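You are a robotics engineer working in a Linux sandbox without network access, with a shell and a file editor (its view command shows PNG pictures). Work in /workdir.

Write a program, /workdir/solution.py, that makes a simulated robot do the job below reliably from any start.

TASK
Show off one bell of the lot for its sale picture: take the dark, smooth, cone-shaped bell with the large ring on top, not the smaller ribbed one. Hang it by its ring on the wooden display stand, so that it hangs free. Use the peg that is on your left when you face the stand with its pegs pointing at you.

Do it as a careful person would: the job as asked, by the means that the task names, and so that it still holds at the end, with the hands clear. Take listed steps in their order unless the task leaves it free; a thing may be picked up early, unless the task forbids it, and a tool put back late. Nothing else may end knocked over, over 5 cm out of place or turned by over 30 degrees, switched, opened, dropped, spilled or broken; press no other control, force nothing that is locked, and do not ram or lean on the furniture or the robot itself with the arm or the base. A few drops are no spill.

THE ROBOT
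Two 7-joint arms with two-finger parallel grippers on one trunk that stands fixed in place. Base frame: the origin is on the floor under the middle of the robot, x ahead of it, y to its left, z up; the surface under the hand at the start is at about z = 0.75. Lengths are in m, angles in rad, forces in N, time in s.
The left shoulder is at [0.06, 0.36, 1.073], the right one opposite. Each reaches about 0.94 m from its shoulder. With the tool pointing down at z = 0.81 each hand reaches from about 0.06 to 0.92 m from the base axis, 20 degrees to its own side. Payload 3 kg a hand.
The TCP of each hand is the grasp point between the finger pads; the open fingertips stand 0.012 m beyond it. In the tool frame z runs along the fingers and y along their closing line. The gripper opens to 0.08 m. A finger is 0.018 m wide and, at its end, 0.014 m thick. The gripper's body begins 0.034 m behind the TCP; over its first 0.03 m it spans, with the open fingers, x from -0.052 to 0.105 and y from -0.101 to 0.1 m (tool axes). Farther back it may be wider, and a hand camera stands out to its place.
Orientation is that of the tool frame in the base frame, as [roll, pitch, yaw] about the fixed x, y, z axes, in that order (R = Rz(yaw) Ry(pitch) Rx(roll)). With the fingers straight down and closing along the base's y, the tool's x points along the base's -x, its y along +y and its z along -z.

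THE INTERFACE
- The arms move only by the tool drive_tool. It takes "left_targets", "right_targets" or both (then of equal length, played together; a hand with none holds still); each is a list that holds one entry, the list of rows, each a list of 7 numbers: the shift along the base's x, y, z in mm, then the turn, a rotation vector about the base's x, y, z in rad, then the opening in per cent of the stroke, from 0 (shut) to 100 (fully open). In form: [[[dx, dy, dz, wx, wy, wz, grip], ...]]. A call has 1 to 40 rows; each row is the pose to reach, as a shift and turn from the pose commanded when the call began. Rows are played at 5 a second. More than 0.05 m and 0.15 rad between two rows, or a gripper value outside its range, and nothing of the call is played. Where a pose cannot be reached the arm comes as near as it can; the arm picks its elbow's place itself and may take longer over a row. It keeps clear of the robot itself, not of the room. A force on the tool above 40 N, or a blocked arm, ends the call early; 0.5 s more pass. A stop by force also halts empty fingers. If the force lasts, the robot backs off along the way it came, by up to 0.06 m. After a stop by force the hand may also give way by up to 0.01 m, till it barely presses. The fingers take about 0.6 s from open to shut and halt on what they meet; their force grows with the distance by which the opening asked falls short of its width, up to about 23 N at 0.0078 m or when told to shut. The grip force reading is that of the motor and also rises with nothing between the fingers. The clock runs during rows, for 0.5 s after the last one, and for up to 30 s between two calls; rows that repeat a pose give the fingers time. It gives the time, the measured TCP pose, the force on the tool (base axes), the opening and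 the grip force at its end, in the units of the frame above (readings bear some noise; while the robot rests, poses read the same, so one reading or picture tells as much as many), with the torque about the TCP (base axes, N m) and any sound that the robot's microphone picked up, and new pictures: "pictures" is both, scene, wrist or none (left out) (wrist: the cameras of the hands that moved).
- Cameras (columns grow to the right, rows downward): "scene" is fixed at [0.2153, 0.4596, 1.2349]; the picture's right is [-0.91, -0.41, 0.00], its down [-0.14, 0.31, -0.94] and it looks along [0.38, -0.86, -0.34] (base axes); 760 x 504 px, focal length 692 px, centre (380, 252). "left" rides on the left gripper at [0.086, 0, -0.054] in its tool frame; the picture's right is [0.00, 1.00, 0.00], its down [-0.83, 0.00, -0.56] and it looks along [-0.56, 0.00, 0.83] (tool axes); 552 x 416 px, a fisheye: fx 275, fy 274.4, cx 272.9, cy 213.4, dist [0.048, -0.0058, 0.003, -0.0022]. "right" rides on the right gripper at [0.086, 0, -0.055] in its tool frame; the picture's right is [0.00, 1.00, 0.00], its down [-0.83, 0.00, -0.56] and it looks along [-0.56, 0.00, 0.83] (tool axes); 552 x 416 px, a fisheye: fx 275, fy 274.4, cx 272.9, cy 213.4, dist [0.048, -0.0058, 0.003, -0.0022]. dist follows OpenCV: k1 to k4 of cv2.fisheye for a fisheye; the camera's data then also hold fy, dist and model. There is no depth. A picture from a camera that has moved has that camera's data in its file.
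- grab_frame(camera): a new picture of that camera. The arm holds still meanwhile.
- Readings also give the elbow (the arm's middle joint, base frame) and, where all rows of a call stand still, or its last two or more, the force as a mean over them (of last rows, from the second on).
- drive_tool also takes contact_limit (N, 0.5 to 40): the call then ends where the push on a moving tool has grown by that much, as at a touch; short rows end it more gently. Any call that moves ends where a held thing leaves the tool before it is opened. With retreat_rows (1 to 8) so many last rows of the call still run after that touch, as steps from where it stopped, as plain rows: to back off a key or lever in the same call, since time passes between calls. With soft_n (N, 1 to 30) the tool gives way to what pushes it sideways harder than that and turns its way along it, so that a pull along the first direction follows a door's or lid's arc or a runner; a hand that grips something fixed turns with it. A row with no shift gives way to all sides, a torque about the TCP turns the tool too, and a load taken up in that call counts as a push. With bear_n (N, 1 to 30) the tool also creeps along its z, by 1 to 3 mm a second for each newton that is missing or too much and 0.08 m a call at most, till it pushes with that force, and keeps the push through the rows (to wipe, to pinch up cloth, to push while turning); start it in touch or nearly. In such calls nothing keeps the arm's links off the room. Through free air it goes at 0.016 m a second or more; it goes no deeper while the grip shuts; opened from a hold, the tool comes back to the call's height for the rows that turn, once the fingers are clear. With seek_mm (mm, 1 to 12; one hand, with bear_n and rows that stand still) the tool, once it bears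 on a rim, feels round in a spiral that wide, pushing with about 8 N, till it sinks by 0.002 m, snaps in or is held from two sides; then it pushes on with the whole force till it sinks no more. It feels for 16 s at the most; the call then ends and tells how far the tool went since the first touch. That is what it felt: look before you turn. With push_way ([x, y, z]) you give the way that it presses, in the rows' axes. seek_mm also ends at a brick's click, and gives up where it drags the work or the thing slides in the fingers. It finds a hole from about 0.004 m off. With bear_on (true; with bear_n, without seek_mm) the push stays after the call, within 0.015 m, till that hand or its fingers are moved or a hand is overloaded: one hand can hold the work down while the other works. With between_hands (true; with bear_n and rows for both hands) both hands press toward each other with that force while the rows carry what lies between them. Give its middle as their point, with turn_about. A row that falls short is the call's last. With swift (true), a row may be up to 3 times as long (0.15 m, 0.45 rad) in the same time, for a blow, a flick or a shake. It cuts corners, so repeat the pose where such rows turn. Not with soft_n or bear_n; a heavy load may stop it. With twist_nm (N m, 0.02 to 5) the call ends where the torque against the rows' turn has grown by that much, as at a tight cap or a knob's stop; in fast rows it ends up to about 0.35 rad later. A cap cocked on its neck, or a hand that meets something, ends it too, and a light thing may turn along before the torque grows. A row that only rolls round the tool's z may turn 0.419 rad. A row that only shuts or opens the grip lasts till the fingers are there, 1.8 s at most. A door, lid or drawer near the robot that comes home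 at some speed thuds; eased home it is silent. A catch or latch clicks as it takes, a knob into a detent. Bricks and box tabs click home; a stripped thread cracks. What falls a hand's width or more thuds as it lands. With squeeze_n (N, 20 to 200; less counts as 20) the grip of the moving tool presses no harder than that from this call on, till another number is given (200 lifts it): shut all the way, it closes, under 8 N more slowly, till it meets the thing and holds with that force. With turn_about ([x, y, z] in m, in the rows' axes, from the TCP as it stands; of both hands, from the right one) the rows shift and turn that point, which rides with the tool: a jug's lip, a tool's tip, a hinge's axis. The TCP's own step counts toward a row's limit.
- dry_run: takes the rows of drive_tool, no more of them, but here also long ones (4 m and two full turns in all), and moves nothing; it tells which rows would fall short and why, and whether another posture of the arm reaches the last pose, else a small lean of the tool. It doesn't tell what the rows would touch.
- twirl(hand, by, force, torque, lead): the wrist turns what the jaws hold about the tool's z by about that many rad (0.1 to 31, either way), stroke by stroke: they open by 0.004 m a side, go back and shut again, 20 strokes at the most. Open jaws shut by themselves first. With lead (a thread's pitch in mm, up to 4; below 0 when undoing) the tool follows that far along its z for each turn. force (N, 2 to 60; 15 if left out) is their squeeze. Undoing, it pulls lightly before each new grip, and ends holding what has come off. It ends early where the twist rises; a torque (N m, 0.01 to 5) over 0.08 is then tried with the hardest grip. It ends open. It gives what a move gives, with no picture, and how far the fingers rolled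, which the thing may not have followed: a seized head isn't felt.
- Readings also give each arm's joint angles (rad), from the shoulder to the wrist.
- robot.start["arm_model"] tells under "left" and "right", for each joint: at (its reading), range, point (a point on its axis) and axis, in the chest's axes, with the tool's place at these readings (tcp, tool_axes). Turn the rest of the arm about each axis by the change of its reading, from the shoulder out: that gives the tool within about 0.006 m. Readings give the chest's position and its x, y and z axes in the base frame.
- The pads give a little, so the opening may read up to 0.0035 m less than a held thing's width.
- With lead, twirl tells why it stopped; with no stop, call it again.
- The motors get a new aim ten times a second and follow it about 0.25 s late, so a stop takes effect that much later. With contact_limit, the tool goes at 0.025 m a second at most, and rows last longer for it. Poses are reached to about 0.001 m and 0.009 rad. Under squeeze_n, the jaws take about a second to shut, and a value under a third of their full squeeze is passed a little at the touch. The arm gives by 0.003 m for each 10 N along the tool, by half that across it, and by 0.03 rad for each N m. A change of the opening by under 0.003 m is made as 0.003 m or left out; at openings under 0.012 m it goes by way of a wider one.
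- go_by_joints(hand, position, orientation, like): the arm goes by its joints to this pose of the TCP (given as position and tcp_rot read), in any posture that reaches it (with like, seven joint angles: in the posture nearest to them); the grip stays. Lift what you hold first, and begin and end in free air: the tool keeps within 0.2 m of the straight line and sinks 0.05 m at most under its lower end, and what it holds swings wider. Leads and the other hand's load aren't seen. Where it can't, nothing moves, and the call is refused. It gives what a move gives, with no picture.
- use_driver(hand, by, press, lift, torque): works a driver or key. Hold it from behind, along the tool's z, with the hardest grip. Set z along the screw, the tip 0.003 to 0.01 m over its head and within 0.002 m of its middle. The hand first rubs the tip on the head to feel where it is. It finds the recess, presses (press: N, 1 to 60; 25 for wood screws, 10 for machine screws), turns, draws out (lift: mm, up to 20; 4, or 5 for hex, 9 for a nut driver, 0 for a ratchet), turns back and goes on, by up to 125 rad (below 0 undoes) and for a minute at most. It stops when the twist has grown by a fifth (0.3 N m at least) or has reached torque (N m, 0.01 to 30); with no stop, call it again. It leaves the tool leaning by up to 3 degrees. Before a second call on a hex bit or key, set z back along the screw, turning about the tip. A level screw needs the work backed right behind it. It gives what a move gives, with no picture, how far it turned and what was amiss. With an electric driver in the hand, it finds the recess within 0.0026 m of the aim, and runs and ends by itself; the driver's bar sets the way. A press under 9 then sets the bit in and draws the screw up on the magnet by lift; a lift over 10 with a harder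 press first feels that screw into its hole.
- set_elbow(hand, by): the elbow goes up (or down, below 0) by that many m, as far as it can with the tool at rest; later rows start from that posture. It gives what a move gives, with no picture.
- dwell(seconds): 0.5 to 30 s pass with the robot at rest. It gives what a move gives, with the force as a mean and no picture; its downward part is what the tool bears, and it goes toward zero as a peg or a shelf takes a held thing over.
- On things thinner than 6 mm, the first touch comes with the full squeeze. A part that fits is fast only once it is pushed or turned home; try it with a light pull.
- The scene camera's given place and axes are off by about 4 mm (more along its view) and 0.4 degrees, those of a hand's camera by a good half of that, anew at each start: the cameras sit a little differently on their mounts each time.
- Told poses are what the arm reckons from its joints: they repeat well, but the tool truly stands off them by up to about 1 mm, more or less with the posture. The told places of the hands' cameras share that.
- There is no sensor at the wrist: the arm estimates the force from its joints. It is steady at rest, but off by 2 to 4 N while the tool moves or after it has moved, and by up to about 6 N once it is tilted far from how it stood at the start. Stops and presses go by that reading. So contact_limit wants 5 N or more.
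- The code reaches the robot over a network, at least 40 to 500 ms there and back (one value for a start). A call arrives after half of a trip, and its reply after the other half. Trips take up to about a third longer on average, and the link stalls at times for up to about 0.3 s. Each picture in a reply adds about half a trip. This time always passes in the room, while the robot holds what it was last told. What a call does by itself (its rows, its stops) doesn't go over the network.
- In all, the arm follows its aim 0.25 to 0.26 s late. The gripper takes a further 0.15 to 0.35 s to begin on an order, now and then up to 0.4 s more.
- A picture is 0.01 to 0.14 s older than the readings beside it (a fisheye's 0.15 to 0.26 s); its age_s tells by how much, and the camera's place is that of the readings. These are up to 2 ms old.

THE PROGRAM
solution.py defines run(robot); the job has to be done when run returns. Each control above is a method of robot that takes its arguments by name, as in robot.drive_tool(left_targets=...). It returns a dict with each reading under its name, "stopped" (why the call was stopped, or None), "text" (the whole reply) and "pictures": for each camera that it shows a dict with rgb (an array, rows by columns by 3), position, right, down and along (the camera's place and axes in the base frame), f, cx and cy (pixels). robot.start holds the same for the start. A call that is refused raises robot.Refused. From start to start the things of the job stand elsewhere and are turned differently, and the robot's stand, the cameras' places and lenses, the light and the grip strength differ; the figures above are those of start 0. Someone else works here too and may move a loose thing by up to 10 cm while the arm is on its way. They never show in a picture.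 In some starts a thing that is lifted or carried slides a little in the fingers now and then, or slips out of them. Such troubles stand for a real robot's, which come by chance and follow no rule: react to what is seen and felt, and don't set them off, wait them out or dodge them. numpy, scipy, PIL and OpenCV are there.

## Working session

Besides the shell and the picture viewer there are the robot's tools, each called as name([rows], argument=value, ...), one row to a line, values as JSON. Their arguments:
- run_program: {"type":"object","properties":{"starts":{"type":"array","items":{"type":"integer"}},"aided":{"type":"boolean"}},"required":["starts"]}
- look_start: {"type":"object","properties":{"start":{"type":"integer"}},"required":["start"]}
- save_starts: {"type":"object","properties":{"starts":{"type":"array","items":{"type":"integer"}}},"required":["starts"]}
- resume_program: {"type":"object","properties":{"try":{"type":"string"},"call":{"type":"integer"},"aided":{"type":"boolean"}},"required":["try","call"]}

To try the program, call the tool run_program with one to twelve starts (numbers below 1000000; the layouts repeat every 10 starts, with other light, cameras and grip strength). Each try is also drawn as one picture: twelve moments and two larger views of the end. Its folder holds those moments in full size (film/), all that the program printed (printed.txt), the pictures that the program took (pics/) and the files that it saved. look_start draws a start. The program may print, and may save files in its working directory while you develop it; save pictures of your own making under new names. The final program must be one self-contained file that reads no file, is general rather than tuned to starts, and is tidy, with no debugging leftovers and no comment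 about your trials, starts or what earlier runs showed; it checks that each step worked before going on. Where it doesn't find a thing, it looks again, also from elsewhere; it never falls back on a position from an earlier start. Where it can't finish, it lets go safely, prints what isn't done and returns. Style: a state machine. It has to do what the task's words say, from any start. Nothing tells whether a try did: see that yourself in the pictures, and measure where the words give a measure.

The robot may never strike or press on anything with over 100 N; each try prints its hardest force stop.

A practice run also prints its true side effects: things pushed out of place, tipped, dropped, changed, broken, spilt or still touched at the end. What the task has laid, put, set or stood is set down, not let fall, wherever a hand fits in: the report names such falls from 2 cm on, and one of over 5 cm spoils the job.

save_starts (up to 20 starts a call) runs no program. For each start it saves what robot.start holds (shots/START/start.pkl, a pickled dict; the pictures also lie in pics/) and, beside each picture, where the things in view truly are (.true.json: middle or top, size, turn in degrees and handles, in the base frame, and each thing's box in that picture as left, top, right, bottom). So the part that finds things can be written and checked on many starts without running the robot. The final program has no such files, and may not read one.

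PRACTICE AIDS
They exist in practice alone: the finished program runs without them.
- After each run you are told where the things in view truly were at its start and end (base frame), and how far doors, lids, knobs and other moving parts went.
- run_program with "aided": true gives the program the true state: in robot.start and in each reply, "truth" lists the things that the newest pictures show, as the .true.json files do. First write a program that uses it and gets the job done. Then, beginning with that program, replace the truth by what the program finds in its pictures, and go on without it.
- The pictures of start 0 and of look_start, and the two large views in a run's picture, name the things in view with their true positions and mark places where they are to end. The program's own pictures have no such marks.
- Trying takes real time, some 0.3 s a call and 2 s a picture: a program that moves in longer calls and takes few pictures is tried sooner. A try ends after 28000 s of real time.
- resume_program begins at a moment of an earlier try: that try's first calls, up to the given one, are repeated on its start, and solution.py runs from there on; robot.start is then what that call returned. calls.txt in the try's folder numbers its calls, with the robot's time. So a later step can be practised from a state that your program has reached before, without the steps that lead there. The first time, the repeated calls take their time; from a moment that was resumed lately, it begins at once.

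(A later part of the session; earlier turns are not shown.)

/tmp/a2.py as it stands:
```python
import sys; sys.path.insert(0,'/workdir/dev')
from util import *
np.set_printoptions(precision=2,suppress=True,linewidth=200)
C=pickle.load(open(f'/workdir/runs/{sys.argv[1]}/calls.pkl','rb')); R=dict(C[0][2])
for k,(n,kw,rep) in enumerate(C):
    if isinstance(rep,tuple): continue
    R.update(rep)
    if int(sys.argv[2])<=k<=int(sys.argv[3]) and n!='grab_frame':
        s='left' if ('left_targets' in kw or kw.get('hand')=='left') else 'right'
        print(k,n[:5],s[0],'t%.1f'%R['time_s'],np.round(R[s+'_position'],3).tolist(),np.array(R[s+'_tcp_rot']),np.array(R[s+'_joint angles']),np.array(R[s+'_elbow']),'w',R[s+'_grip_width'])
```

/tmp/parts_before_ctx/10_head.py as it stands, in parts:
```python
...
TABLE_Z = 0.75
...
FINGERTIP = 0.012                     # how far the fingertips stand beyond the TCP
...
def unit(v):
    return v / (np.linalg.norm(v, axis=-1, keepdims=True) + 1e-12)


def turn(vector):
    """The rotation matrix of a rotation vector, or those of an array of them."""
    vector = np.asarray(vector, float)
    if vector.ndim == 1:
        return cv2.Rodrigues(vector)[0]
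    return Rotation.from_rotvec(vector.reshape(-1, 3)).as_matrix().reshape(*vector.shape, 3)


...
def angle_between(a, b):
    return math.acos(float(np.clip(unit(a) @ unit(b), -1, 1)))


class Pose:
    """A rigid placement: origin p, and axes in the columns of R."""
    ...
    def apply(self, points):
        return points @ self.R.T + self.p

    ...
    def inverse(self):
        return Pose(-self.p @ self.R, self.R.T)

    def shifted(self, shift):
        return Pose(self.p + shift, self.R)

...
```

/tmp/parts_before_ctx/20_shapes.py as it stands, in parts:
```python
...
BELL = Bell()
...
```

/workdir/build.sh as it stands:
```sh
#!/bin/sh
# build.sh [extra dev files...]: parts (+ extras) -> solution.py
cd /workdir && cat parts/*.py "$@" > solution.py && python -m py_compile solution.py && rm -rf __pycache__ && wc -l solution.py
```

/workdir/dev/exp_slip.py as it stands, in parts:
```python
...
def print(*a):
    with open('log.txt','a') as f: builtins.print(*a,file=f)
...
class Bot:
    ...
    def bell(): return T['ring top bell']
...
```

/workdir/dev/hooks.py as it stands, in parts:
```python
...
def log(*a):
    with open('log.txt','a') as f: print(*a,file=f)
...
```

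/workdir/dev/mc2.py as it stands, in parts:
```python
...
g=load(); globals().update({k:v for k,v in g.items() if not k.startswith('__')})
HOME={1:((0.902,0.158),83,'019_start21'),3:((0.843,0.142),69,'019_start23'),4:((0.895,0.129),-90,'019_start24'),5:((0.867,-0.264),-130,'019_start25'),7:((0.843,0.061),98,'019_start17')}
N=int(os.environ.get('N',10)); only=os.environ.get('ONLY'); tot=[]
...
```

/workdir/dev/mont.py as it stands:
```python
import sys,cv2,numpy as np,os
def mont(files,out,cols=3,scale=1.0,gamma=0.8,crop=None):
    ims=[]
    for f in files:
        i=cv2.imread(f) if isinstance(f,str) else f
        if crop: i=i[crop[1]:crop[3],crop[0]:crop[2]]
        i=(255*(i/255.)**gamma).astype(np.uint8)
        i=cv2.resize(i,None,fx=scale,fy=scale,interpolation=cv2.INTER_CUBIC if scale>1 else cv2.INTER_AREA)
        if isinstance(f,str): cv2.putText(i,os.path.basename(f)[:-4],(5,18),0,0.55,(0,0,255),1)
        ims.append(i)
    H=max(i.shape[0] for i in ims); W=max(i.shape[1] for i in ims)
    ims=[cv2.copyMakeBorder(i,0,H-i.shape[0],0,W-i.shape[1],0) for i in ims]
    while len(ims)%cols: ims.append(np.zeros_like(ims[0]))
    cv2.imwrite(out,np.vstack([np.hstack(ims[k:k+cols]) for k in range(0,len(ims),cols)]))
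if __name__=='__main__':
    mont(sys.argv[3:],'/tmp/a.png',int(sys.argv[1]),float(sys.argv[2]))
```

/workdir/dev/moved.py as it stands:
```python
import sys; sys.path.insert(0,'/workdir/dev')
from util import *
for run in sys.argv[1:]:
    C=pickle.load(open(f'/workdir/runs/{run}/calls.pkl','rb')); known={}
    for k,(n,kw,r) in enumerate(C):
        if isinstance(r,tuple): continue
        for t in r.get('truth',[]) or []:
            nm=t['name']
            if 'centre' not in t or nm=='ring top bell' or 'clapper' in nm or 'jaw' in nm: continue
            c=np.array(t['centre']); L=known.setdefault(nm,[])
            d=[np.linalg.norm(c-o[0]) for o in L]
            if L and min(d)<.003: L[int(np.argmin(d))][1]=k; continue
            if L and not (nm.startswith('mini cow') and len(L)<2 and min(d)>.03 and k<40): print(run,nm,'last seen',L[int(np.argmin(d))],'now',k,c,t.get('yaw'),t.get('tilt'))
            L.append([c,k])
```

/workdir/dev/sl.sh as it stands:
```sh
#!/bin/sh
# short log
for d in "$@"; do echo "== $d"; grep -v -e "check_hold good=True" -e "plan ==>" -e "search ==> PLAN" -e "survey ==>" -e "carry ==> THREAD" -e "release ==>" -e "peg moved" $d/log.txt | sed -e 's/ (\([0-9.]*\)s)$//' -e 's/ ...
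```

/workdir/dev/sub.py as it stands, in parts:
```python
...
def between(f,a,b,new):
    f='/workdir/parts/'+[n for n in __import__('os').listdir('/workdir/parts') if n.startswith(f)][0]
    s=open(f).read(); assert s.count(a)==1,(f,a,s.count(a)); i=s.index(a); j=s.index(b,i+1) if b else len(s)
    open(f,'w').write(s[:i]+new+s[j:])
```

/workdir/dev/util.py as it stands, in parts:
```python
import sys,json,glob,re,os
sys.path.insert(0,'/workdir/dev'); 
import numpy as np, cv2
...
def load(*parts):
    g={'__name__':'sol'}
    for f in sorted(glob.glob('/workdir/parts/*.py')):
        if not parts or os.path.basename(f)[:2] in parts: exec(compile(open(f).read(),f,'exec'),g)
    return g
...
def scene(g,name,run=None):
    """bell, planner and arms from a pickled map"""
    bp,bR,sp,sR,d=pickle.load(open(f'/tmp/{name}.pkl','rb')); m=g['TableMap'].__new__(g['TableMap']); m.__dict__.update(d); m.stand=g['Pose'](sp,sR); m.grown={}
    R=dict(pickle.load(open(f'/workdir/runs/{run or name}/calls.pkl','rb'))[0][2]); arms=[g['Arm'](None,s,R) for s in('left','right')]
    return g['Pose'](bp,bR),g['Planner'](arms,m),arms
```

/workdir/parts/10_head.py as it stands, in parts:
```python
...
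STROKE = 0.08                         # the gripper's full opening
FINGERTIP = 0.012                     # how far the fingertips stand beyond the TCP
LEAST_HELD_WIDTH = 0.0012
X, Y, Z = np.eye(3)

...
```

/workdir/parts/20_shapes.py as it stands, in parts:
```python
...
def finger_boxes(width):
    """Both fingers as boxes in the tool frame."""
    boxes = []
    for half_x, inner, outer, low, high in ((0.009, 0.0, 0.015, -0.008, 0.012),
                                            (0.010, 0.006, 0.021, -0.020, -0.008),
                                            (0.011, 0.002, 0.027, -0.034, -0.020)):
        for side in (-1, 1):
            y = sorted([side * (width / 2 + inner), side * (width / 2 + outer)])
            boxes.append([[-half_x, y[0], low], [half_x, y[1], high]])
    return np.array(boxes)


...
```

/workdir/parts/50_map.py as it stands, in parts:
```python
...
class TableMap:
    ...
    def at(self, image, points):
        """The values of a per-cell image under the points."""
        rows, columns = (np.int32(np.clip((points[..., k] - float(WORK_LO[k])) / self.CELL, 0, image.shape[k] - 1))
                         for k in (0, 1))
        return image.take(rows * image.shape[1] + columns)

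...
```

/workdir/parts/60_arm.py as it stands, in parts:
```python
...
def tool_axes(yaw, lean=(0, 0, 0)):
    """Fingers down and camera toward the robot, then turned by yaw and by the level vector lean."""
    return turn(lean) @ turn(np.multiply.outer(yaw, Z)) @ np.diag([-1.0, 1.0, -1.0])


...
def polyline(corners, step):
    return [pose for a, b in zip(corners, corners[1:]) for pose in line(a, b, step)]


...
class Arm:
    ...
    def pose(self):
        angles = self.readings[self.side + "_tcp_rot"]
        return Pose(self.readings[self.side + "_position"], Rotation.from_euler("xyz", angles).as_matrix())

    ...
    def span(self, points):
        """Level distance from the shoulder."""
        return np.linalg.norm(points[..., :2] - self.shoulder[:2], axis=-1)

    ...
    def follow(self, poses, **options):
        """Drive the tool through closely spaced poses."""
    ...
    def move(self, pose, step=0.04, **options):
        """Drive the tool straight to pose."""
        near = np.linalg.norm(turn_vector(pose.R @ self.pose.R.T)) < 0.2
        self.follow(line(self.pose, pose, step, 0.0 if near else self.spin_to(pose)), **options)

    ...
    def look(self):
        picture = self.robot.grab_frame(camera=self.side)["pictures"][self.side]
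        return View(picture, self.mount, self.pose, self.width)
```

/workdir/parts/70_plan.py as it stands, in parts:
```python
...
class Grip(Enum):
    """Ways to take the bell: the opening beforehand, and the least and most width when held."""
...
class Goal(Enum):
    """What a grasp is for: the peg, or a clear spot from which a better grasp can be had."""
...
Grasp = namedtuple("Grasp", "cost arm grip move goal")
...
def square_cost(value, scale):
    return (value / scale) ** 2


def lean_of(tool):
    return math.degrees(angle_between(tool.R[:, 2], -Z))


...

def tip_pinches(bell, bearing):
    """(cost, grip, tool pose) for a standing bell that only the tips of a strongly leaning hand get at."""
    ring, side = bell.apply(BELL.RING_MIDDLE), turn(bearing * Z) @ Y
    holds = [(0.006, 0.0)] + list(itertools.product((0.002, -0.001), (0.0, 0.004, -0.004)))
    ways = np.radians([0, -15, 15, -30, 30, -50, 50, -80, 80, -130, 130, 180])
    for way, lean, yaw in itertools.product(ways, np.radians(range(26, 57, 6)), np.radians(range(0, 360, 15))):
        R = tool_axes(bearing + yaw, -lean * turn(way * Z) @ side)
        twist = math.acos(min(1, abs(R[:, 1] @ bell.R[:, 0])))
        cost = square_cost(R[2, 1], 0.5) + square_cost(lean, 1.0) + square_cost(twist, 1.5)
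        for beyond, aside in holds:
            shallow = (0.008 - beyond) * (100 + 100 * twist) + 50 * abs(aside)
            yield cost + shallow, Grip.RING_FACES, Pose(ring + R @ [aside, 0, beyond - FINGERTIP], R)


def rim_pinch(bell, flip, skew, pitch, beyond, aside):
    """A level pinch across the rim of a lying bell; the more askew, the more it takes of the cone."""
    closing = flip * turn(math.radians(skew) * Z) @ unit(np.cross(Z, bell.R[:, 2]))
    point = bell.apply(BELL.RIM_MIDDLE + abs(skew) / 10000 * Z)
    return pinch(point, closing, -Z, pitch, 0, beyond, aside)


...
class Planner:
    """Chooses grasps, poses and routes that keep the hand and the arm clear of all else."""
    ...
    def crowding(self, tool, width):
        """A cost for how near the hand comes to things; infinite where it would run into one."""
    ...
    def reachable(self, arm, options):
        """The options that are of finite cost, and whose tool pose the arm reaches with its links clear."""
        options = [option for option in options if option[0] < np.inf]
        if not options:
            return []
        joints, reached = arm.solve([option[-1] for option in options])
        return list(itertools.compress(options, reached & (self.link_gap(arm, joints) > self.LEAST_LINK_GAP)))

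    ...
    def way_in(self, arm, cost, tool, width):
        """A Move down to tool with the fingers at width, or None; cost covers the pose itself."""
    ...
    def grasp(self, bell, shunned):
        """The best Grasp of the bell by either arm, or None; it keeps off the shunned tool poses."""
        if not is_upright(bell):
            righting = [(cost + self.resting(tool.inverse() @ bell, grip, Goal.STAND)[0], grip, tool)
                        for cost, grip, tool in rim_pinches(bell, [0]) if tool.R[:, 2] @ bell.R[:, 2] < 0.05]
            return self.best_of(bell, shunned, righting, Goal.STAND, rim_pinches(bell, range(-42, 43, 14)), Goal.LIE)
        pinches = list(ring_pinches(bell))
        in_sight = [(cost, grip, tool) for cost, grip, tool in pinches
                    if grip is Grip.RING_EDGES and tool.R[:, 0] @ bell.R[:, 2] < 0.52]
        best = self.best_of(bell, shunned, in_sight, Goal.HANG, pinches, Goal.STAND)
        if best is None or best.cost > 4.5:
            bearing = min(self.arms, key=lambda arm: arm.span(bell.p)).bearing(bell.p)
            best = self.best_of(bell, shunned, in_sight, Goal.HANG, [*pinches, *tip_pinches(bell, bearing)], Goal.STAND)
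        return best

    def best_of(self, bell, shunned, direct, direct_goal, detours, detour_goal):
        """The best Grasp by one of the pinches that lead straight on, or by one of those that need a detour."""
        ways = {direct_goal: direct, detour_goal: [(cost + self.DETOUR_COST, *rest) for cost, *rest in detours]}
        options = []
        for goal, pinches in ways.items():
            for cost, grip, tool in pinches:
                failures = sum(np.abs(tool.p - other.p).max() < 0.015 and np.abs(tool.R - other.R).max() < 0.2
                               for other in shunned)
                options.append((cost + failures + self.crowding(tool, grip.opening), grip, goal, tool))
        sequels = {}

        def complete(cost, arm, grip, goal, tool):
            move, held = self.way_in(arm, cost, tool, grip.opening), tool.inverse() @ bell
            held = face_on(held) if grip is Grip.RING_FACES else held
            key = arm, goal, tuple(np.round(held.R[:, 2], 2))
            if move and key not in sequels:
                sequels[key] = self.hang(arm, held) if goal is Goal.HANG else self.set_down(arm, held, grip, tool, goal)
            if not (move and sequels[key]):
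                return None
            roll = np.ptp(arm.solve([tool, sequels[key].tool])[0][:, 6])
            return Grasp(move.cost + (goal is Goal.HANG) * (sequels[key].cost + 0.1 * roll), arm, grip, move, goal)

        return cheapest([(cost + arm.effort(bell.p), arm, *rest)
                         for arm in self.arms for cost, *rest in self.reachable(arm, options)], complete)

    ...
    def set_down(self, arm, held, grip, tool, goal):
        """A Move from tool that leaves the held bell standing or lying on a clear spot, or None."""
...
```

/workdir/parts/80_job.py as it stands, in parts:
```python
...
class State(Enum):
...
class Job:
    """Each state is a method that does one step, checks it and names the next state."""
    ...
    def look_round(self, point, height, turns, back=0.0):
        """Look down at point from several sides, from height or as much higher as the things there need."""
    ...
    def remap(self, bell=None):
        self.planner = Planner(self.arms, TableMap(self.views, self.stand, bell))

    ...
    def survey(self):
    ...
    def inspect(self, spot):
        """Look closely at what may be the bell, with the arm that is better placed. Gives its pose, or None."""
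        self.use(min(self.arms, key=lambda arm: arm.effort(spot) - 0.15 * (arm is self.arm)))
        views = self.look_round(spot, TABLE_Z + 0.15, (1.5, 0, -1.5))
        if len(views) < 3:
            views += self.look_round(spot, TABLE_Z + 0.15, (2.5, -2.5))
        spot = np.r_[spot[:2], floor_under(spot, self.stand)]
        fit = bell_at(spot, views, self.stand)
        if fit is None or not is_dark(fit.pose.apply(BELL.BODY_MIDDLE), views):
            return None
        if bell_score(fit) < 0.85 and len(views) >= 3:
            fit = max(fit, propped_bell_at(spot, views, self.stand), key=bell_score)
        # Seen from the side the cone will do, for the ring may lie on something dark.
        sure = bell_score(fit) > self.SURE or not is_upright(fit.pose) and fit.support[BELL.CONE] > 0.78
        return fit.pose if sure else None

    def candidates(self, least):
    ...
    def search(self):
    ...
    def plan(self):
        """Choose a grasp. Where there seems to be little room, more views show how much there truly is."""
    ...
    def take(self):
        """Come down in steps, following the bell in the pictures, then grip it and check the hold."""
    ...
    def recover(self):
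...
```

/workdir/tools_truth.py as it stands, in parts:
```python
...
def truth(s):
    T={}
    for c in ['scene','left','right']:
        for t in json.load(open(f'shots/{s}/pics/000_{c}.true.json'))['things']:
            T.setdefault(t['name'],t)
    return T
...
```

View /tmp/a.png

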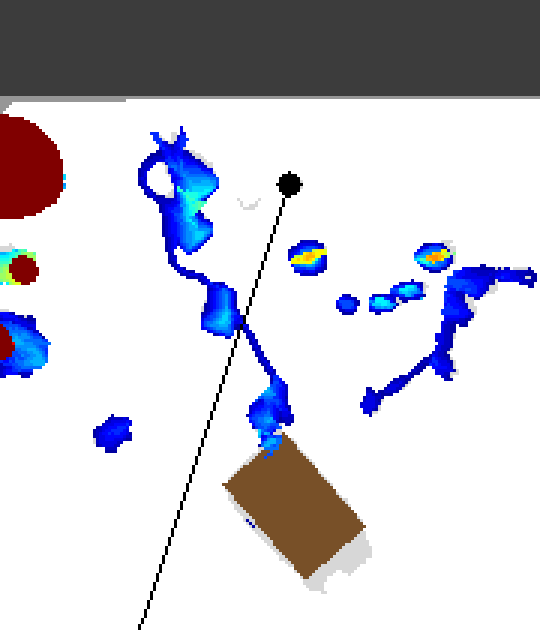

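```bash
cd /workdir; python - <<'E'
import re,glob,numpy as np
R=[]
for f in glob.glob('runs/02[56]*/log.txt')+glob.glob('runs/019*/log.txt'):
    for m in re.finditer(r'inspect spot .* -> \[\s*(\S+)\s+(\S+)\s+(\S+)\s*\] tilt (\d+)',open(f).read()):
        x,y,z,t=map(float,m.groups())
        if t<8: R.append((min(np.hypot(x-60,y-360),np.hypot(x-60,y+360)),z,t))
R=np.array(R)
for a,b in((0,600),(600,760),(760,830),(830,880),(880,999)):
    s=R[(R[:,0]>=a)&(R[:,0]<b)]; print(a,b,len(s),'z %.1f sd %.1f min %.1f max %.1f tilt max %d'%(s[:,1].mean(),s[:,1].std(),s[:,1].min(),s[:,1].max(),s[:,2].max()))
E
cat > dev/mc4.py <<'E'
"""mc4.py layouts... : depth of hold for bells near the end of reach"""
import sys,time; sys.path.insert(0,'/workdir/dev')
from util import *
g=load(); globals().update({k:v for k,v in g.items() if not k.startswith('__')})
HOME={1:((0.902,0.158),83,'019_start21'),3:((0.843,0.142),69,'019_start23'),4:((0.895,0.129),-90,'019_start24'),7:((0.843,0.061),98,'019_start17'),5:((0.867,-0.264),-130,'019_start25')}
N=int(os.environ.get('N',8))
for L in map(int,sys.argv[1:]):
    home,yaw,run=HOME[L]; _,P,arms=scene(g,f'L{L}',run); rng=np.random.default_rng(L); k=0; free=ndimage.distance_transform_edt(P.table.skyline<0.7501)*0.004
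    while k<N:
        d,a=rng.uniform(.05,.1),rng.uniform(0,2*np.pi); y=yaw+90+rng.uniform(-8,8); p=np.array([home[0]+d*np.cos(a),home[1]+d*np.sin(a),.75]); span=min(a.span(p) for a in arms)
        if P.table.at(free,p)<0.018 or not .885<span<.92: continue
        k+=1; bell=Pose(p,turn(np.radians(y)*Z)); t=time.time(); G=P.grasp(bell,[]); s='None'
        if G:
            h=G.move.tool.inverse()@bell; r=h.apply(BELL.RING_MIDDLE)*1000
            s='c%.1f crowd %.1f lean %.0f twist %.0f depth %.1f'%(G.cost,P.crowding(G.move.tool,G.grip.opening),lean_of(G.move.tool),np.degrees(np.arccos(abs(h.R[1,0]))),min(9-abs(r[0]),12-r[2]))
        print(f'{L}.{k} span {span:.3f} {s} ({time.time()-t:.0f}s)',flush=True)
E
(OMP_NUM_THREADS=1 N=6 python dev/mc4.py 1 3 > /tmp/o1.txt 2>&1 & OMP_NUM_THREADS=1 N=6 python dev/mc4.py 4 7 > /tmp/o2.txt 2>&1; wait); cat /tmp/o1.txt /tmp/o2.txt | tee /tmp/old4.txt
```

```text
0 600 4 z 749.8 sd 1.0 min 748.5 max 751.1 tilt max 3
600 760 14 z 749.0 sd 0.4 min 748.1 max 749.8 tilt max 0
760 830 13 z 749.4 sd 0.7 min 748.2 max 751.1 tilt max 0
830 880 14 z 748.8 sd 0.6 min 747.5 max 749.8 tilt max 1
880 999 13 z 748.3 sd 1.1 min 746.7 max 750.4 tilt max 2
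1.1 span 0.898 c7.3 crowd 0.6 lean 38 twist 43 depth -1.0 (3s)
1.2 span 0.902 c6.3 crowd 0.6 lean 38 twist 55 depth 2.0 (3s)
1.3 span 0.911 None (2s)
1.4 span 0.903 c7.4 crowd 0.6 lean 44 twist 71 depth 2.0 (3s)
1.5 span 0.910 c7.9 crowd 1.3 lean 44 twist 80 depth -1.0 (3s)
1.6 span 0.889 c6.4 crowd 0.6 lean 38 twist 40 depth 2.0 (3s)
3.1 span 0.891 c5.5 crowd 0.6 lean 44 twist 43 depth 6.0 (3s)
3.2 span 0.889 c4.9 crowd 0.3 lean 32 twist 32 depth 6.0 (3s)
3.3 span 0.888 c6.0 crowd 0.6 lean 38 twist 32 depth 2.0 (3s)
3.4 span 0.889 c4.7 crowd 0.0 lean 32 twist 41 depth 6.0 (3s)
3.5 span 0.886 c4.9 crowd 0.2 lean 32 twist 42 depth 6.0 (3s)
3.6 span 0.901 c6.3 crowd 0.6 lean 38 twist 85 depth 2.0 (3s)
4.1 span 0.904 c7.8 crowd 0.9 lean 44 twist 72 depth -1.0 (3s)
4.2 span 0.917 None (3s)
4.3 span 0.886 c5.4 crowd 0.6 lean 38 twist 35 depth 6.0 (3s)
4.4 span 0.918 None (3s)
4.5 span 0.900 c7.1 crowd 0.6 lean 38 twist 37 depth -1.0 (3s)
4.6 span 0.908 None (3s)
7.1 span 0.917 None (7s)
7.2 span 0.901 c4.8 crowd 0.0 lean 56 twist 19 depth 2.0 (7s)
7.3 span 0.907 c6.0 crowd 0.5 lean 56 twist 26 depth -1.0 (7s)
7.4 span 0.905 c6.5 crowd 0.6 lean 44 twist 31 depth 2.0 (8s)
7.5 span 0.886 c4.1 crowd 0.0 lean 37 twist 19 depth 7.0 (2s)
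7.6 span 0.894 c5.0 crowd 0.5 lean 38 twist 90 depth 7.0 (10s)
```

```bash
cd /workdir; python - <<'E'
import sys; sys.path.insert(0,'/workdir/dev'); from sub import *
sub('80','        return fit.pose if sure else None\n','        return fit.pose.shifted(max(0, TABLE_Z - fit.pose.p[2]) * Z) if sure else None\n')
between('70','def tip_pinches(','def rim_pinch(','''def leaning_frames(bearing):
    """Tool axes with the fingers leaning far over, most of them along the bearing."""
    ways = bearing + np.radians([0, -15, 15, -30, 30, -50, 50, -80, 80, -130, 130, 180])
    yaws = bearing + np.radians(range(0, 360, 15))
    return [tool_axes(yaw, -lean * turn(way * Z) @ Y)
            for way, lean, yaw in itertools.product(ways, np.radians(range(26, 57, 6)), yaws)]


def tip_pinches(bell, bearing, frames, depths):
    """(cost, grip, tool pose) for a standing bell that only the outer corners of the pads get at.

    The depths are those of the ring's middle within the pads. A ring that is
    met edge-on needs more depth, or else it is squeezed out.
    """
    ring, outward = bell.apply(BELL.RING_MIDDLE), turn(bearing * Z) @ X
    for R in frames:
        flat = (R[:, 1] @ bell.R[:, 0]) ** 2
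        cost = square_cost(R[2, 1], 0.7) + square_cost(angle_between(R[:, 2], -Z), 1.0) + 0.8 * (1 - flat)
        for depth in depths:
            corner = [math.copysign(FINGER_HALF_WIDTH - depth, R[:, 0] @ outward), 0, FINGERTIP - depth]
            shallow = square_cost(max(0, 0.0075 - 0.004 * flat - depth), 0.003)
            yield cost + shallow, Grip.RING_FACES, Pose(ring - R @ corner, R)


''')
between('70','''        if best is None or best.cost > 4.5:
''','    def best_of(','''        if best is None or best.cost > 4.5:
            best = min(filter(None, (best, self.tip_grasp(bell, shunned))), key=lambda grasp: grasp.cost, default=None)
        return best

    def tip_grasp(self, bell, shunned):
        """The best Grasp with the tips of a strongly leaning hand, sought in ever finer steps; or None."""
        bearing = min(self.arms, key=lambda arm: arm.span(bell.p)).bearing(bell.p)
        frames, depths = leaning_frames(bearing), (0.006, 0.003, 0.0, -0.002, -0.004)
        for step in (0.06, 0.04, 0.02, 0):
            best = self.best_of(bell, shunned, [], Goal.HANG, tip_pinches(bell, bearing, frames, depths), Goal.STAND)
            if best is None:
                break
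            frames = turn(step * np.array(list(itertools.product(range(-2, 3), repeat=3)))) @ best.move.tool.R
            depths = np.arange(0.007, -0.0045, -0.001)
        return best

''')
sub('10','''FINGERTIP = 0.012                     # how far the fingertips stand beyond the TCP
''','''FINGERTIP = 0.012                     # how far the fingertips stand beyond the TCP
FINGER_HALF_WIDTH = 0.009
''')
sub('20','in ((0.009, 0.0, 0.015, -0.008, 0.012),','in ((FINGER_HALF_WIDTH, 0.0, 0.015, -0.008, FINGERTIP),')
E
(OMP_NUM_THREADS=1 N=6 python dev/mc4.py 1 3 > /tmp/o1.txt 2>&1 & OMP_NUM_THREADS=1 N=6 python dev/mc4.py 4 7 > /tmp/o2.txt 2>&1; wait); cat /tmp/o1.txt /tmp/o2.txt | paste - <(awk '{print "| was", $10,$12}' /tmp/old4.txt)
```

```text
1.1 span 0.898 c5.9 crowd 0.9 lean 41 twist 82 depth 5.0 (3s)	| was 43 -1.0
1.2 span 0.902 c5.2 crowd 0.6 lean 41 twist 54 depth 5.0 (3s)	| was 55 2.0
1.3 span 0.911 c9.6 crowd 0.6 lean 44 twist 56 depth -0.0 (3s)	| was  
1.4 span 0.903 c5.7 crowd 0.6 lean 42 twist 70 depth 5.0 (3s)	| was 71 2.0
1.5 span 0.910 c8.6 crowd 1.3 lean 44 twist 78 depth 2.0 (4s)	| was 80 -1.0
1.6 span 0.889 c5.4 crowd 0.6 lean 40 twist 69 depth 6.0 (4s)	| was 40 2.0
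3.1 span 0.891 c4.3 crowd 0.2 lean 34 twist 33 depth 4.0 (4s)	| was 43 6.0
3.2 span 0.889 c3.8 crowd 0.0 lean 31 twist 31 depth 4.0 (5s)	| was 32 6.0
3.3 span 0.888 c5.3 crowd 1.2 lean 38 twist 34 depth 4.0 (4s)	| was 32 2.0
3.4 span 0.889 c3.8 crowd 0.0 lean 31 twist 36 depth 5.0 (4s)	| was 41 6.0
3.5 span 0.886 c3.9 crowd 0.1 lean 29 twist 42 depth 5.0 (5s)	| was 42 6.0
3.6 span 0.901 c5.0 crowd 0.6 lean 39 twist 53 depth 5.0 (4s)	| was 85 2.0
4.1 span 0.904 c10.0 crowd 3.1 lean 42 twist 46 depth 1.0 (3s)	| was 72 -1.0
4.2 span 0.917 None (2s)	| was  
4.3 span 0.886 c4.4 crowd 0.6 lean 35 twist 30 depth 4.0 (3s)	| was 35 6.0
4.4 span 0.918 None (2s)	| was  
4.5 span 0.900 c6.6 crowd 1.4 lean 41 twist 87 depth 5.0 (3s)	| was 37 -1.0
4.6 span 0.908 None (2s)	| was  
7.1 span 0.917 None (4s)	| was  
7.2 span 0.901 c3.9 crowd 0.0 lean 58 twist 22 depth 4.0 (9s)	| was 19 2.0
7.3 span 0.907 c4.6 crowd 0.0 lean 58 twist 30 depth 3.0 (10s)	| was 26 -1.0
7.4 span 0.905 c5.7 crowd 0.6 lean 57 twist 37 depth 5.0 (7s)	| was 31 2.0
7.5 span 0.886 c4.1 crowd 0.0 lean 37 twist 19 depth 7.0 (2s)	| was 19 7.0
7.6 span 0.894 c3.8 crowd 0.0 lean 37 twist 28 depth 4.0 (11s)	| was 90 7.0
```

```bash
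cd /workdir; grep -n "def tip_grasp" -B8 -A12 parts/70_plan.py | cut -c1-130; grep -n "TABLE_Z - fit.pose" parts/80_job.py; ls runs | tail -2
```

```text
243-        pinches = list(ring_pinches(bell))
244-        in_sight = [(cost, grip, tool) for cost, grip, tool in pinches
245-                    if grip is Grip.RING_EDGES and tool.R[:, 0] @ bell.R[:, 2] < 0.52]
246-        best = self.best_of(bell, shunned, in_sight, Goal.HANG, pinches, Goal.STAND)
247-        if best is None or best.cost > 4.5:
248-            best = min(filter(None, (best, self.tip_grasp(bell, shunned))), key=lambda grasp: grasp.cost, default=None)
249-        return best
250-
251:    def tip_grasp(self, bell, shunned):
252-        """The best Grasp with the tips of a strongly leaning hand, sought in ever finer steps; or None."""
253-        bearing = min(self.arms, key=lambda arm: arm.span(bell.p)).bearing(bell.p)
254-        frames, depths = leaning_frames(bearing), (0.006, 0.003, 0.0, -0.002, -0.004)
255-        for step in (0.06, 0.04, 0.02, 0):
256-            best = self.best_of(bell, shunned, [], Goal.HANG, tip_pinches(bell, bearing, frames, depths), Goal.STAND)
257-            if best is None:
258-                break
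259-            frames = turn(step * np.array(list(itertools.product(range(-2, 3), repeat=3)))) @ best.move.tool.R
260-            depths = np.arange(0.007, -0.0045, -0.001)
261-        return best
262-
263-    def best_of(self, bell, shunned, direct, direct_goal, detours, detour_goal):
225:        return fit.pose.shifted(max(0, TABLE_Z - fit.pose.p[2]) * Z) if sure else None
026_start61
026_start63
```

```bash
cd /workdir; python /tmp/a2.py 026_start44 33 41 | cut -c1-110; python /tmp/a2.py 025_start41 38 44 | cut -c1-110; cat dev/mkresume.py | head -20; python dev/mkresume.py 026_start44; ./build.sh dev/hooks.py dev/trace.py dev/resume.py
```

```text
33 drive l t68.7 [0.895, 0.127, 0.86] [-3.13 -0.5   0.13] [ 0.34  1.16 -0.09  0.93 -0.24  0.62 -2.52] [0.37 0.
35 drive l t69.9 [0.893, 0.127, 0.86] [-3.14 -0.51  0.14] [ 0.35  1.15 -0.1   0.96 -0.24  0.59 -2.5 ] [0.36 0.
36 drive l t73.9 [0.851, 0.122, 0.937] [2.85 0.01 1.74] [ 0.49  0.95 -0.3   1.06  0.14  0.89 -1.13] [0.34 0.24
37 drive l t77.7 [0.809, 0.117, 1.014] [-3.14  0.07 -2.95] [ 0.58  0.92 -0.51  0.91  0.38  1.33  0.38] [0.33 0
38 drive l t79.5 [0.795, 0.114, 1.04] [-3.14  0.   -2.41] [ 0.57  0.93 -0.55  0.81  0.44  1.48  0.91] [0.33 0.
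40 drive l t83.8 [0.813, 0.178, 1.04] [-3.14  0.    2.18] [ 0.41  0.9  -0.37  0.82  0.29  1.46 -0.81] [0.34 0.
41 drive l t85.2 [0.816, 0.189, 1.04] [3.14 0.   1.87] [ 0.38  0.89 -0.32  0.82  0.25  1.45 -1.13] [0.34 0.28 
39 drive l t72.1 [0.906, 0.158, 0.856] [-3.14 -0.43 -0.12] [ 0.2   1.2   0.07  0.84 -0.17  0.68 -2.94] [0.38 0
40 drive l t76.1 [0.864, 0.151, 0.931] [2.89 0.02 1.51] [ 0.36  0.98 -0.18  0.99  0.15  0.92 -1.43] [0.35 0.27
41 drive l t79.9 [0.823, 0.145, 1.005] [-3.14  0.08  3.14] [ 0.51  0.92 -0.45  0.91  0.36  1.29  0.15] [0.34 0
42 drive l t82.1 [0.804, 0.142, 1.04] [-3.14  0.   -2.38] [ 0.53  0.93 -0.53  0.82  0.42  1.48  0.91] [0.34 0.
44 drive l t86.4 [0.819, 0.206, 1.04] [ 3.14 -0.    2.22] [ 0.33  0.9  -0.28  0.8   0.22  1.47 -0.79] [0.35 0.
"""mkresume.py RUN: dev/resume.py, which gives the program that try's first readings"""
import sys,pickle
R=dict(pickle.load(open(f'/workdir/runs/{sys.argv[1]}/calls.pkl','rb'))[0][2]); R.pop('pictures'); R.pop('truth',None); R.pop('text',None)
open('/workdir/dev/resume.py','w').write(f'''
_FIRST={R!r}
_init=Job.__init__
def _init2(s,robot):
    now=robot.start; robot.start=_FIRST; _init(s,robot); s.arm.readings.update(now)
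    for a in s.arms: a.opening=round(a.width,3)
Job.__init__=_init2
''')
1983 solution.py
```

resume_program(try="026_start44", call=41, aided=true)

```text
start 44: the program ran to its end; ended at 298 s after 95 calls; force stops 0; side effects: none; picture: runs/027_start44/film.png
truly, at the start (base frame, m): ring top bell middle [0.895, 0.129, 0.774], turned -90.0 degrees; left peg of the display stand top [0.45, 0.034, 0.939], turned 41.0 degrees; display stand middle [0.487, 0.068, 0.849], turned 41.0 degrees; small chain bell middle [0.676, -0.131, 0.756], turned to -0.2 degrees (shut 0.0, open 360.0); brass turtle middle [0.583, 0.311, 0.757], turned -50.0 degrees; mini cow bell clip jaw middle [0.772, -0.086, 0.793], turned to -0.0 degrees (shut 0.0, open 32.0); mini cow bell clip jaw middle [0.754, -0.049, 0.793], turned to -0.0 degrees (shut 0.0, open 32.0); mini cow bell clip middle [0.777, -0.085, 0.787], turned to -0.6 degrees (shut -55.0, open 55.0); medium chain bell middle [0.75, -0.153, 0.757], turned to -1.3 degrees (shut 0.0, open 360.0); mini cow bell clip middle [0.759, -0.048, 0.787], turned to -0.6 degrees (shut -55.0, open 55.0); tiny string bell clapper middle [0.6, 0.111, 0.755], turned to 0.1 degrees (shut -26.0, open 26.0); tiny string bell middle [0.613, 0.105, 0.761], turned to 0.1 degrees (shut 0.0, open 360.0); tiny chain bell middle [0.625, -0.033, 0.756], turned to 0.0 degrees (shut 0.0, open 360.0); large chain bell middle [0.783, -0.176, 0.759], turned to 0.3 degrees (shut 0.0, open 360.0); bead chain middle [0.792, -0.227, 0.758], turned -90.0 degrees; flower handle bell middle [0.819, -0.118, 0.804], turned -86.0 degrees
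truly, at the end (base frame, m): ring top bell middle [0.448, 0.037, 0.921], turned 43.0 degrees; left peg of the display stand top [0.45, 0.034, 0.939], turned 41.0 degrees; postal scale tare button middle [0.494, -0.535, 0.769], slid to -0.0 (shut 0.0, open 0.002); ball can lid middle [0.729, 0.535, 0.957], turned -55.0 degrees; large poly bag middle [0.562, 0.444, 0.752]; postal scale middle [0.58, -0.48, 0.759], turned -90.0 degrees; tennis ball middle [0.73, 0.533, 0.918], turned -90.0 degrees; pen middle [0.515, -0.625, 0.755], turned -30.0 degrees; brass turtle middle [0.583, 0.311, 0.757], turned -50.0 degrees
truly, parts that move: small chain bell turns from 0 (shut) to 360 (open) degrees: -0.2 at the start, -0.2 to -0.2 on the way, -0.2 at the end; mini cow bell clip jaw turns from 0 (shut) to 32 (open) degrees: -0 at the start, -0 to -0 on the way, -0 at the end; mini cow bell clip jaw turns from 0 (shut) to 32 (open) degrees: -0 at the start, -0 to -0 on the way, -0 at the end; mini cow bell clip turns from -55 (shut) to 55 (open) degrees: -0.6 at the start, -0.6 to -0.6 on the way, -0.6 at the end; medium chain bell turns from 0 (shut) to 360 (open) degrees: -1.3 at the start, -1.3 to -1.3 on the way, -1.3 at the end; mini cow bell clip turns from -55 (shut) to 55 (open) degrees: -0.6 at the start, -0.6 to -0.6 on the way, -0.6 at the end; tiny string bell clapper turns from -26 (shut) to 26 (open) degrees: 0.1 at the start, 0.1 to 0.1 on the way, 0.1 at the end; tiny string bell turns from 0 (shut) to 360 (open) degrees: 0.1 at the start, 0.1 to 0.1 on the way, 0.1 at the end
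The bell hangs by its ring on the left peg.
```

```bash
cd /workdir; dev/sl.sh runs/027_start44 | grep -v 'spot .*None' | cut -c1-160 | head -24; grep check_hold runs/027_start44/log.txt | head -3 | cut -c1-170; python dev/moved.py 027_start44 | grep -v 'tennis ball'
```

```text
== runs/027_start44
[17] calibrate left stand [485.3  67.3 750. ] tilt 0 mount [-0.  -0.1  0.2 -0.7 -0.5  4.3]
[24] inspect spot [0.913 0.071] -> [914.5  71.6 750. ] tilt 1
[24] grasp left RING_FACES STAND cost 6.31 pick 6.31 pitch 4 roll -41 yaw -120 in [-0.04  0.02  0.05]
[30] grasp left RING_FACES STAND cost 6.31 pick 6.31 pitch 4 roll -41 yaw -120 in [-0.04  0.02  0.05]
[39] grasp left RING_FACES STAND cost 6.31 pick 6.31 pitch 4 roll -41 yaw -120 in [-0.04  0.02  0.05]
[50] take ==> SET_DOWN t=187 left w=0.0028 TRUE [0.927, 0.069, 0.777] y-117 t45
[50] route held: 28 rows, bell low mm 9 9 8 8 23 21 8 8 8 8 17 8 8 11
  [53] STOP stopped in row 5 (left hand): the force on the tool changed by as much as was asked; the commanded pose now lies on the row's line, as far along as 
[55] set_down ==> SEARCH t=208 left w=0.0257 TRUE [0.429, 0.541, 0.774] y-121 t0
[69] inspect spot [0.428 0.539] -> [428.  539.4 750. ] tilt 0
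[69] grasp left RING_EDGES HANG cost 0.32 pick 0.12 pitch 5 roll -0 yaw -31 in [-0.   -0.    0.07]
[80] take ==> CARRY t=255 left w=0.0139 TRUE [0.429, 0.54, 0.774] y-121 t0
[80] route held: 40 rows, bell low mm 8 8 8 8 8 8 8 8 8 8 8 8 18 20 20 8 8 8 66 126
[87] thread ==> RELEASE t=279 left w=0.0139 TRUE [0.447, 0.037, 0.922] y43 t0
[92] hanging_bell 0.98 [0.97 1.   1.  ] depth 27.8 miss [ 0.5 -0.1 -1.4]
[92] verify ==> DONE t=288 left w=0.0359 TRUE [0.448, 0.037, 0.921] y43 t0
[95] finish DONE
[50] check_hold good=True ring [ 7.2 -0.2  8.8] rim [12.5  2.2 45.9] axis [-0.14 -0.06 -0.99] hole [ 0.02  1.   -0.07] w 0.0028 (0.0s)
[52] check_hold good=True ring [8.3 0.6 9.1] rim [12.6  1.7 46.4] axis [-0.12 -0.03 -0.99] hole [ 0.05  1.   -0.04] w 0.0026 (0.1s)
[80] check_hold good=True ring [ 0.5  0.3 -3.4] rim [ 4.1  0.2 34. ] axis [-0.1  0.  -1. ] hole [ 0.99  0.04 -0.1 ] w 0.0139 (0.0s)
```

```bash
cd /workdir; cat > dev/pinchlab.py <<'E'


# ===== dev: corner pinch experiment =====
def _true(s):
    t=REC.truth['ring top bell']; return Pose([*t['centre'][:2],0.75],turn(np.radians(t['yaw']+90)*Z)),(t.get('tilt') or 0)
def _tidy(s):
    """normal machinery till the bell stands on a clear spot"""
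    st=State.SEARCH
    for _ in range(30):
        try:
            if st is State.SEARCH: st=s.search()
            elif st is State.PLAN: st=s.plan()
            elif st is State.GRASP: st=s.take()
            elif st is State.RECOVER: st=s.recover()
            elif st in(State.CARRY,State.SET_DOWN):
                s.grasp=s.grasp._replace(goal=Goal.LIE if s.grasp.goal is Goal.LIE else Goal.STAND); st=s.set_down(); s.arm.look()
                if _true(s)[1]<5: return True
            else: return False
        except (Blocked,Dropped): st=State.RECOVER
    return False
def _lab(s):
    rng=np.random.default_rng(int(1e4*abs(s.arm.pose.p[0]+s.arm.pose.p[1])))
    Planner.low_tracks=lambda *a: iter(())
    s.survey()
    if not _tidy(s): return
    s.look_round(_true(s)[0].p,0.95,(1.2,-1.2)); s.remap(_true(s)[0])
    for n in range(34):
        s.setbacks=0; s.shunned=[]; arm=s.arm; bell,tilt=_true(s)
        if tilt>5 or s.planner.table.at(s.planner.table.inland,bell.p)<0.06:
            s.fresh=[]; s.bell=bell
            if not _tidy(s): return
            arm=s.arm; bell,tilt=_true(s); s.look_round(bell.p,0.95,(1.2,-1.2)); s.remap(bell)
        depth=rng.choice([0,0.001,0.002,0.003,0.004,0.005]); want_roll=rng.choice([0,20,40]); want_twist=rng.choice([15,45,65,85]); move=None
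        for _ in range(4000):
            way=rng.uniform(0,2*np.pi); lean=np.radians(rng.uniform(38,52)); R=tool_axes(rng.uniform(0,2*np.pi),-lean*turn(way*Z)@Y)
            roll=np.degrees(np.arcsin(abs(R[2,1]))); twist=np.degrees(np.arccos(abs(R[:,1]@bell.R[:,0])))
            if abs(roll-want_roll)>7 or abs(twist-max(want_twist,want_roll+5))>7: continue
            for c,grip,tool in tip_pinches(bell,way,[R],[depth]):
                c+=s.planner.crowding(tool,grip.opening)
                if s.planner.reachable(arm,[(c,tool)]): move=s.planner.way_in(arm,c,tool,grip.opening)
            if move: break
        if not move: continue
        s.bell=bell; s.grasp=Grasp(0,arm,Grip.RING_FACES,move,Goal.STAND); res='?'; h=move.tool.inverse()@bell
        plane=np.degrees(np.arccos(abs(unit(R[:,1]*[1,1,0])@bell.R[:,0])))
        try:
            st=s.take()
            if st is State.SET_DOWN:
                res='dropped'; w=arm.width; a=arm.pose.shifted(0.008*Z); b=a.shifted(0.1*turn(arm.bearing(a.p)*Z)@X*(1 if arm.span(a.p)<.55 else -1)*.6)
                arm.follow(polyline([arm.pose,a,b,a],0.035)); res='held w%.1f'%(w*1000); s.set_down()
            else: res='nohold '+s.trouble[:30]
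        except (Blocked,Dropped) as e:
            res+=' '+str(e)[:45]; s.recover()
        arm.move(arm.pose.shifted(0.03*Z)); s.look_round(s.bell.p,0.9,(0,)); after,t2=_true(s)
        with open('lab.txt','a') as f: print('depth %.0f roll %2.0f twist %2.0f level-twist %2.0f lean %.0f : %s | moved %.0f tilt %.0f'%(depth*1000,roll,twist,plane,np.degrees(lean),res,1000*np.linalg.norm(after.p-bell.p),t2),file=f)
Job.run=_lab
E
./build.sh dev/hooks.py dev/trace.py dev/pinchlab.py
```

```text
2031 solution.py
```

run_program(starts=[58,59], aided=true)

```text
start 58: the program ran to its end; ended at 1240 s after 793 calls; force stops 0; side effects: none; picture: runs/028_start58/film.png
truly, at the start (base frame, m): ring top bell middle [0.701, 0.081, 0.774], turned -123.0 degrees; left peg of the display stand top [0.545, -0.069, 0.939], turned -107.0 degrees; display stand middle [0.532, -0.117, 0.849], turned -107.0 degrees; brass turtle middle [0.583, 0.361, 0.757], turned -50.0 degrees; tiny string bell clapper middle [0.6, 0.161, 0.755], turned to 0.1 degrees (shut -26.0, open 26.0); tiny string bell middle [0.613, 0.154, 0.761], turned to 0.1 degrees (shut 0.0, open 360.0); postal scale middle [0.58, -0.43, 0.759], turned -90.0 degrees; postal scale tare button middle [0.494, -0.485, 0.769], slid to -0.0 (shut 0.0, open 0.002); small string bell middle [0.74, 0.215, 0.764], turned to -3.0 degrees (shut 0.0, open 360.0); large poly bag middle [0.563, 0.494, 0.752]; ball can lid middle [0.729, 0.585, 0.957], turned -55.0 degrees; small chain bell clapper middle [0.663, -0.084, 0.753], turned to 0.0 degrees (shut -26.0, open 26.0); small chain bell middle [0.676, -0.081, 0.756], turned to -0.2 degrees (shut 0.0, open 360.0); tennis ball middle [0.73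, 0.583, 0.918], turned -90.0 degrees; makeup brush middle [0.74, -0.32, 0.766], turned -10.0 degrees; tiny chain bell middle [0.625, 0.017, 0.756], turned to 0.0 degrees (shut 0.0, open 360.0)
truly, at the end (base frame, m): ring top bell middle [0.328, 0.027, 0.774], turned -161.0 degrees; left peg of the display stand top [0.547, -0.068, 0.939], turned -108.0 degrees; ring top bell clapper middle [0.327, 0.027, 0.754], turned to -1.6 degrees (shut -35.0, open 35.0); display stand middle [0.533, -0.116, 0.849], turned -108.0 degrees; tiny chain bell middle [0.625, 0.017, 0.756], turned to 0.0 degrees (shut 0.0, open 360.0); tiny string bell clapper middle [0.6, 0.161, 0.755], turned to 0.1 degrees (shut -26.0, open 26.0); tiny string bell middle [0.613, 0.154, 0.761], turned to 0.1 degrees (shut 0.0, open 360.0); small chain bell clapper middle [0.663, -0.084, 0.753], turned to 0.0 degrees (shut -26.0, open 26.0); small chain bell middle [0.676, -0.081, 0.756], turned to -0.2 degrees (shut 0.0, open 360.0); large poly bag middle [0.563, 0.494, 0.752]; mini cow bell clip jaw middle [0.754, 0.001, 0.793], turned to -0.0 degrees (shut 0.0, open 32.0); brass turtle middle [0.583, 0.361, 0.757], turned -50.0 degrees; mini cow bell clip middle [0.759, 0.002, 0.787], turned to -0.6 degrees (shut -55.0, open 55.0); ribbed bell middle [0.755, 0.047, 0.766], turned -42.0 degrees; mini cow bell middle [0.757, 0.001, 0.762], turned -81.0 degrees; medium chain bell clapper middle [0.736, -0.105, 0.754], turned to 0.0 degrees (shut -25.0, open 25.0)
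truly, parts that move: tiny string bell clapper turns from -26 (shut) to 26 (open) degrees: 0.1 at the start, 0.1 to 0.1 on the way, 0.1 at the end; tiny string bell turns from 0 (shut) to 360 (open) degrees: 0.1 at the start, 0.1 to 0.1 on the way, 0.1 at the end; postal scale tare button slides from 0 (shut) to 2 (open) mm: -0 at the start, -0 to -0 on the way, -0 at the end; small string bell turns from 0 (shut) to 360 (open) degrees: -3 at the start, -3 to -3 on the way, -3 at the end; small chain bell clapper turns from -26 (shut) to 26 (open) degrees: 0 at the start, 0 to 0 on the way, 0 at the end; small chain bell turns from 0 (shut) to 360 (open) degrees: -0.2 at the start, -0.2 to -0.2 on the way, -0.2 at the end; tiny chain bell turns from 0 (shut) to 360 (open) degrees: 0 at the start, 0 to 0 on the way, 0 at the end; medium chain bell clapper turns from -25 (shut) to 25 (open) degrees: 0 at the start, 0 to 0 on the way, 0 at the end

start 59: the program ran to its end; ended at 1089 s after 765 calls; force stops 0; side effects: none; picture: runs/028_start59/film.png
truly, at the start (base frame, m): ring top bell middle [0.784, 0.141, 0.774], turned 107.0 degrees; left peg of the display stand top [0.587, 0.045, 0.939], turned -115.0 degrees; display stand middle [0.567, -0.001, 0.849], turned -115.0 degrees; small chain bell middle [0.676, -0.131, 0.756], turned to -0.2 degrees (shut 0.0, open 360.0); ball can lid middle [0.729, 0.535, 0.957], turned -55.0 degrees; tiny chain bell middle [0.625, -0.033, 0.756], turned to 0.0 degrees (shut 0.0, open 360.0); mini cow bell clip jaw middle [0.772, -0.086, 0.793], turned to -0.0 degrees (shut 0.0, open 32.0); mini cow bell clip jaw middle [0.754, -0.049, 0.793], turned to -0.0 degrees (shut 0.0, open 32.0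); mini cow bell clip middle [0.777, -0.085, 0.787], turned to -0.6 degrees (shut -55.0, open 55.0); medium chain bell middle [0.75, -0.153, 0.757], turned to -1.3 degrees (shut 0.0, open 360.0); mini cow bell clip middle [0.759, -0.048, 0.787], turned to -0.6 degrees (shut -55.0, open 55.0); tennis ball middle [0.73, 0.533, 0.918], turned -90.0 degrees; large chain bell middle [0.783, -0.176, 0.759], turned to 0.3 degrees (shut 0.0, open 360.0); mini cow bell middle [0.775, -0.085, 0.762], turned -83.0 degrees; mini cow bell middle [0.757, -0.049, 0.762], turned -81.0 degrees; flower handle bell middle [0.819, -0.118, 0.804], turned -86.0 degrees
truly, at the end (base frame, m): ring top bell middle [0.458, 0.469, 0.774], turned 128.0 degrees; left peg of the display stand top [0.587, 0.045, 0.939], turned -115.0 degrees; large poly bag middle [0.606, 0.467, 0.755]; brass turtle middle [0.583, 0.311, 0.757], turned -50.0 degrees; brass fish middle [0.569, 0.612, 0.757], turned -70.0 degrees; poly bag with a brass fish middle [0.571, 0.614, 0.755]; iron frog figurine middle [0.698, 0.44, 0.767], turned -120.0 degrees; tennis ball middle [0.731, 0.537, 0.918], turned -89.0 degrees; tennis ball can middle [0.729, 0.535, 0.854], turned -55.0 degrees; tennis ball middle [0.731, 0.533, 0.786], turned -90.0 degrees; iron horse figurine middle [0.807, 0.449, 0.792], turned -78.0 degrees; postal scale tare button middle [0.494, -0.535, 0.769], slid to -0.0 (shut 0.0, open 0.002); tiny string bell clapper middle [0.6, 0.111, 0.755], turned to 0.1 degrees (shut -26.0, open 26.0); tiny string bell middle [0.613, 0.104, 0.761], turned to 0.1 degrees (shut 0.0, open 360.0); small string bell clapper middle [0.726, 0.172, 0.756], turned to -5.7 degrees (shut -28.0, open 28.0); small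 string bell middle [0.74, 0.165, 0.764], turned to -1.5 degrees (shut 0.0, open 360.0)
truly, parts that move: small chain bell turns from 0 (shut) to 360 (open) degrees: -0.2 at the start, -0.2 to -0.2 on the way, -0.2 at the end; tiny chain bell turns from 0 (shut) to 360 (open) degrees: 0 at the start, 0 to 0 on the way, 0 at the end; mini cow bell clip jaw turns from 0 (shut) to 32 (open) degrees: -0 at the start, -0 to -0 on the way, -0 at the end; mini cow bell clip jaw turns from 0 (shut) to 32 (open) degrees: -0 at the start, -0 to -0 on the way, -0 at the end; mini cow bell clip turns from -55 (shut) to 55 (open) degrees: -0.6 at the start, -0.6 to -0.6 on the way, -0.6 at the end; medium chain bell turns from 0 (shut) to 360 (open) degrees: -1.3 at the start, -1.3 to -1.3 on the way, -1.3 at the end; mini cow bell clip turns from -55 (shut) to 55 (open) degrees: -0.6 at the start, -0.6 to -0.6 on the way, -0.6 at the end; large chain bell turns from 0 (shut) to 360 (open) degrees: 0.3 at the start, 0.3 to 0.3 on the way, 0.3 at the end
```

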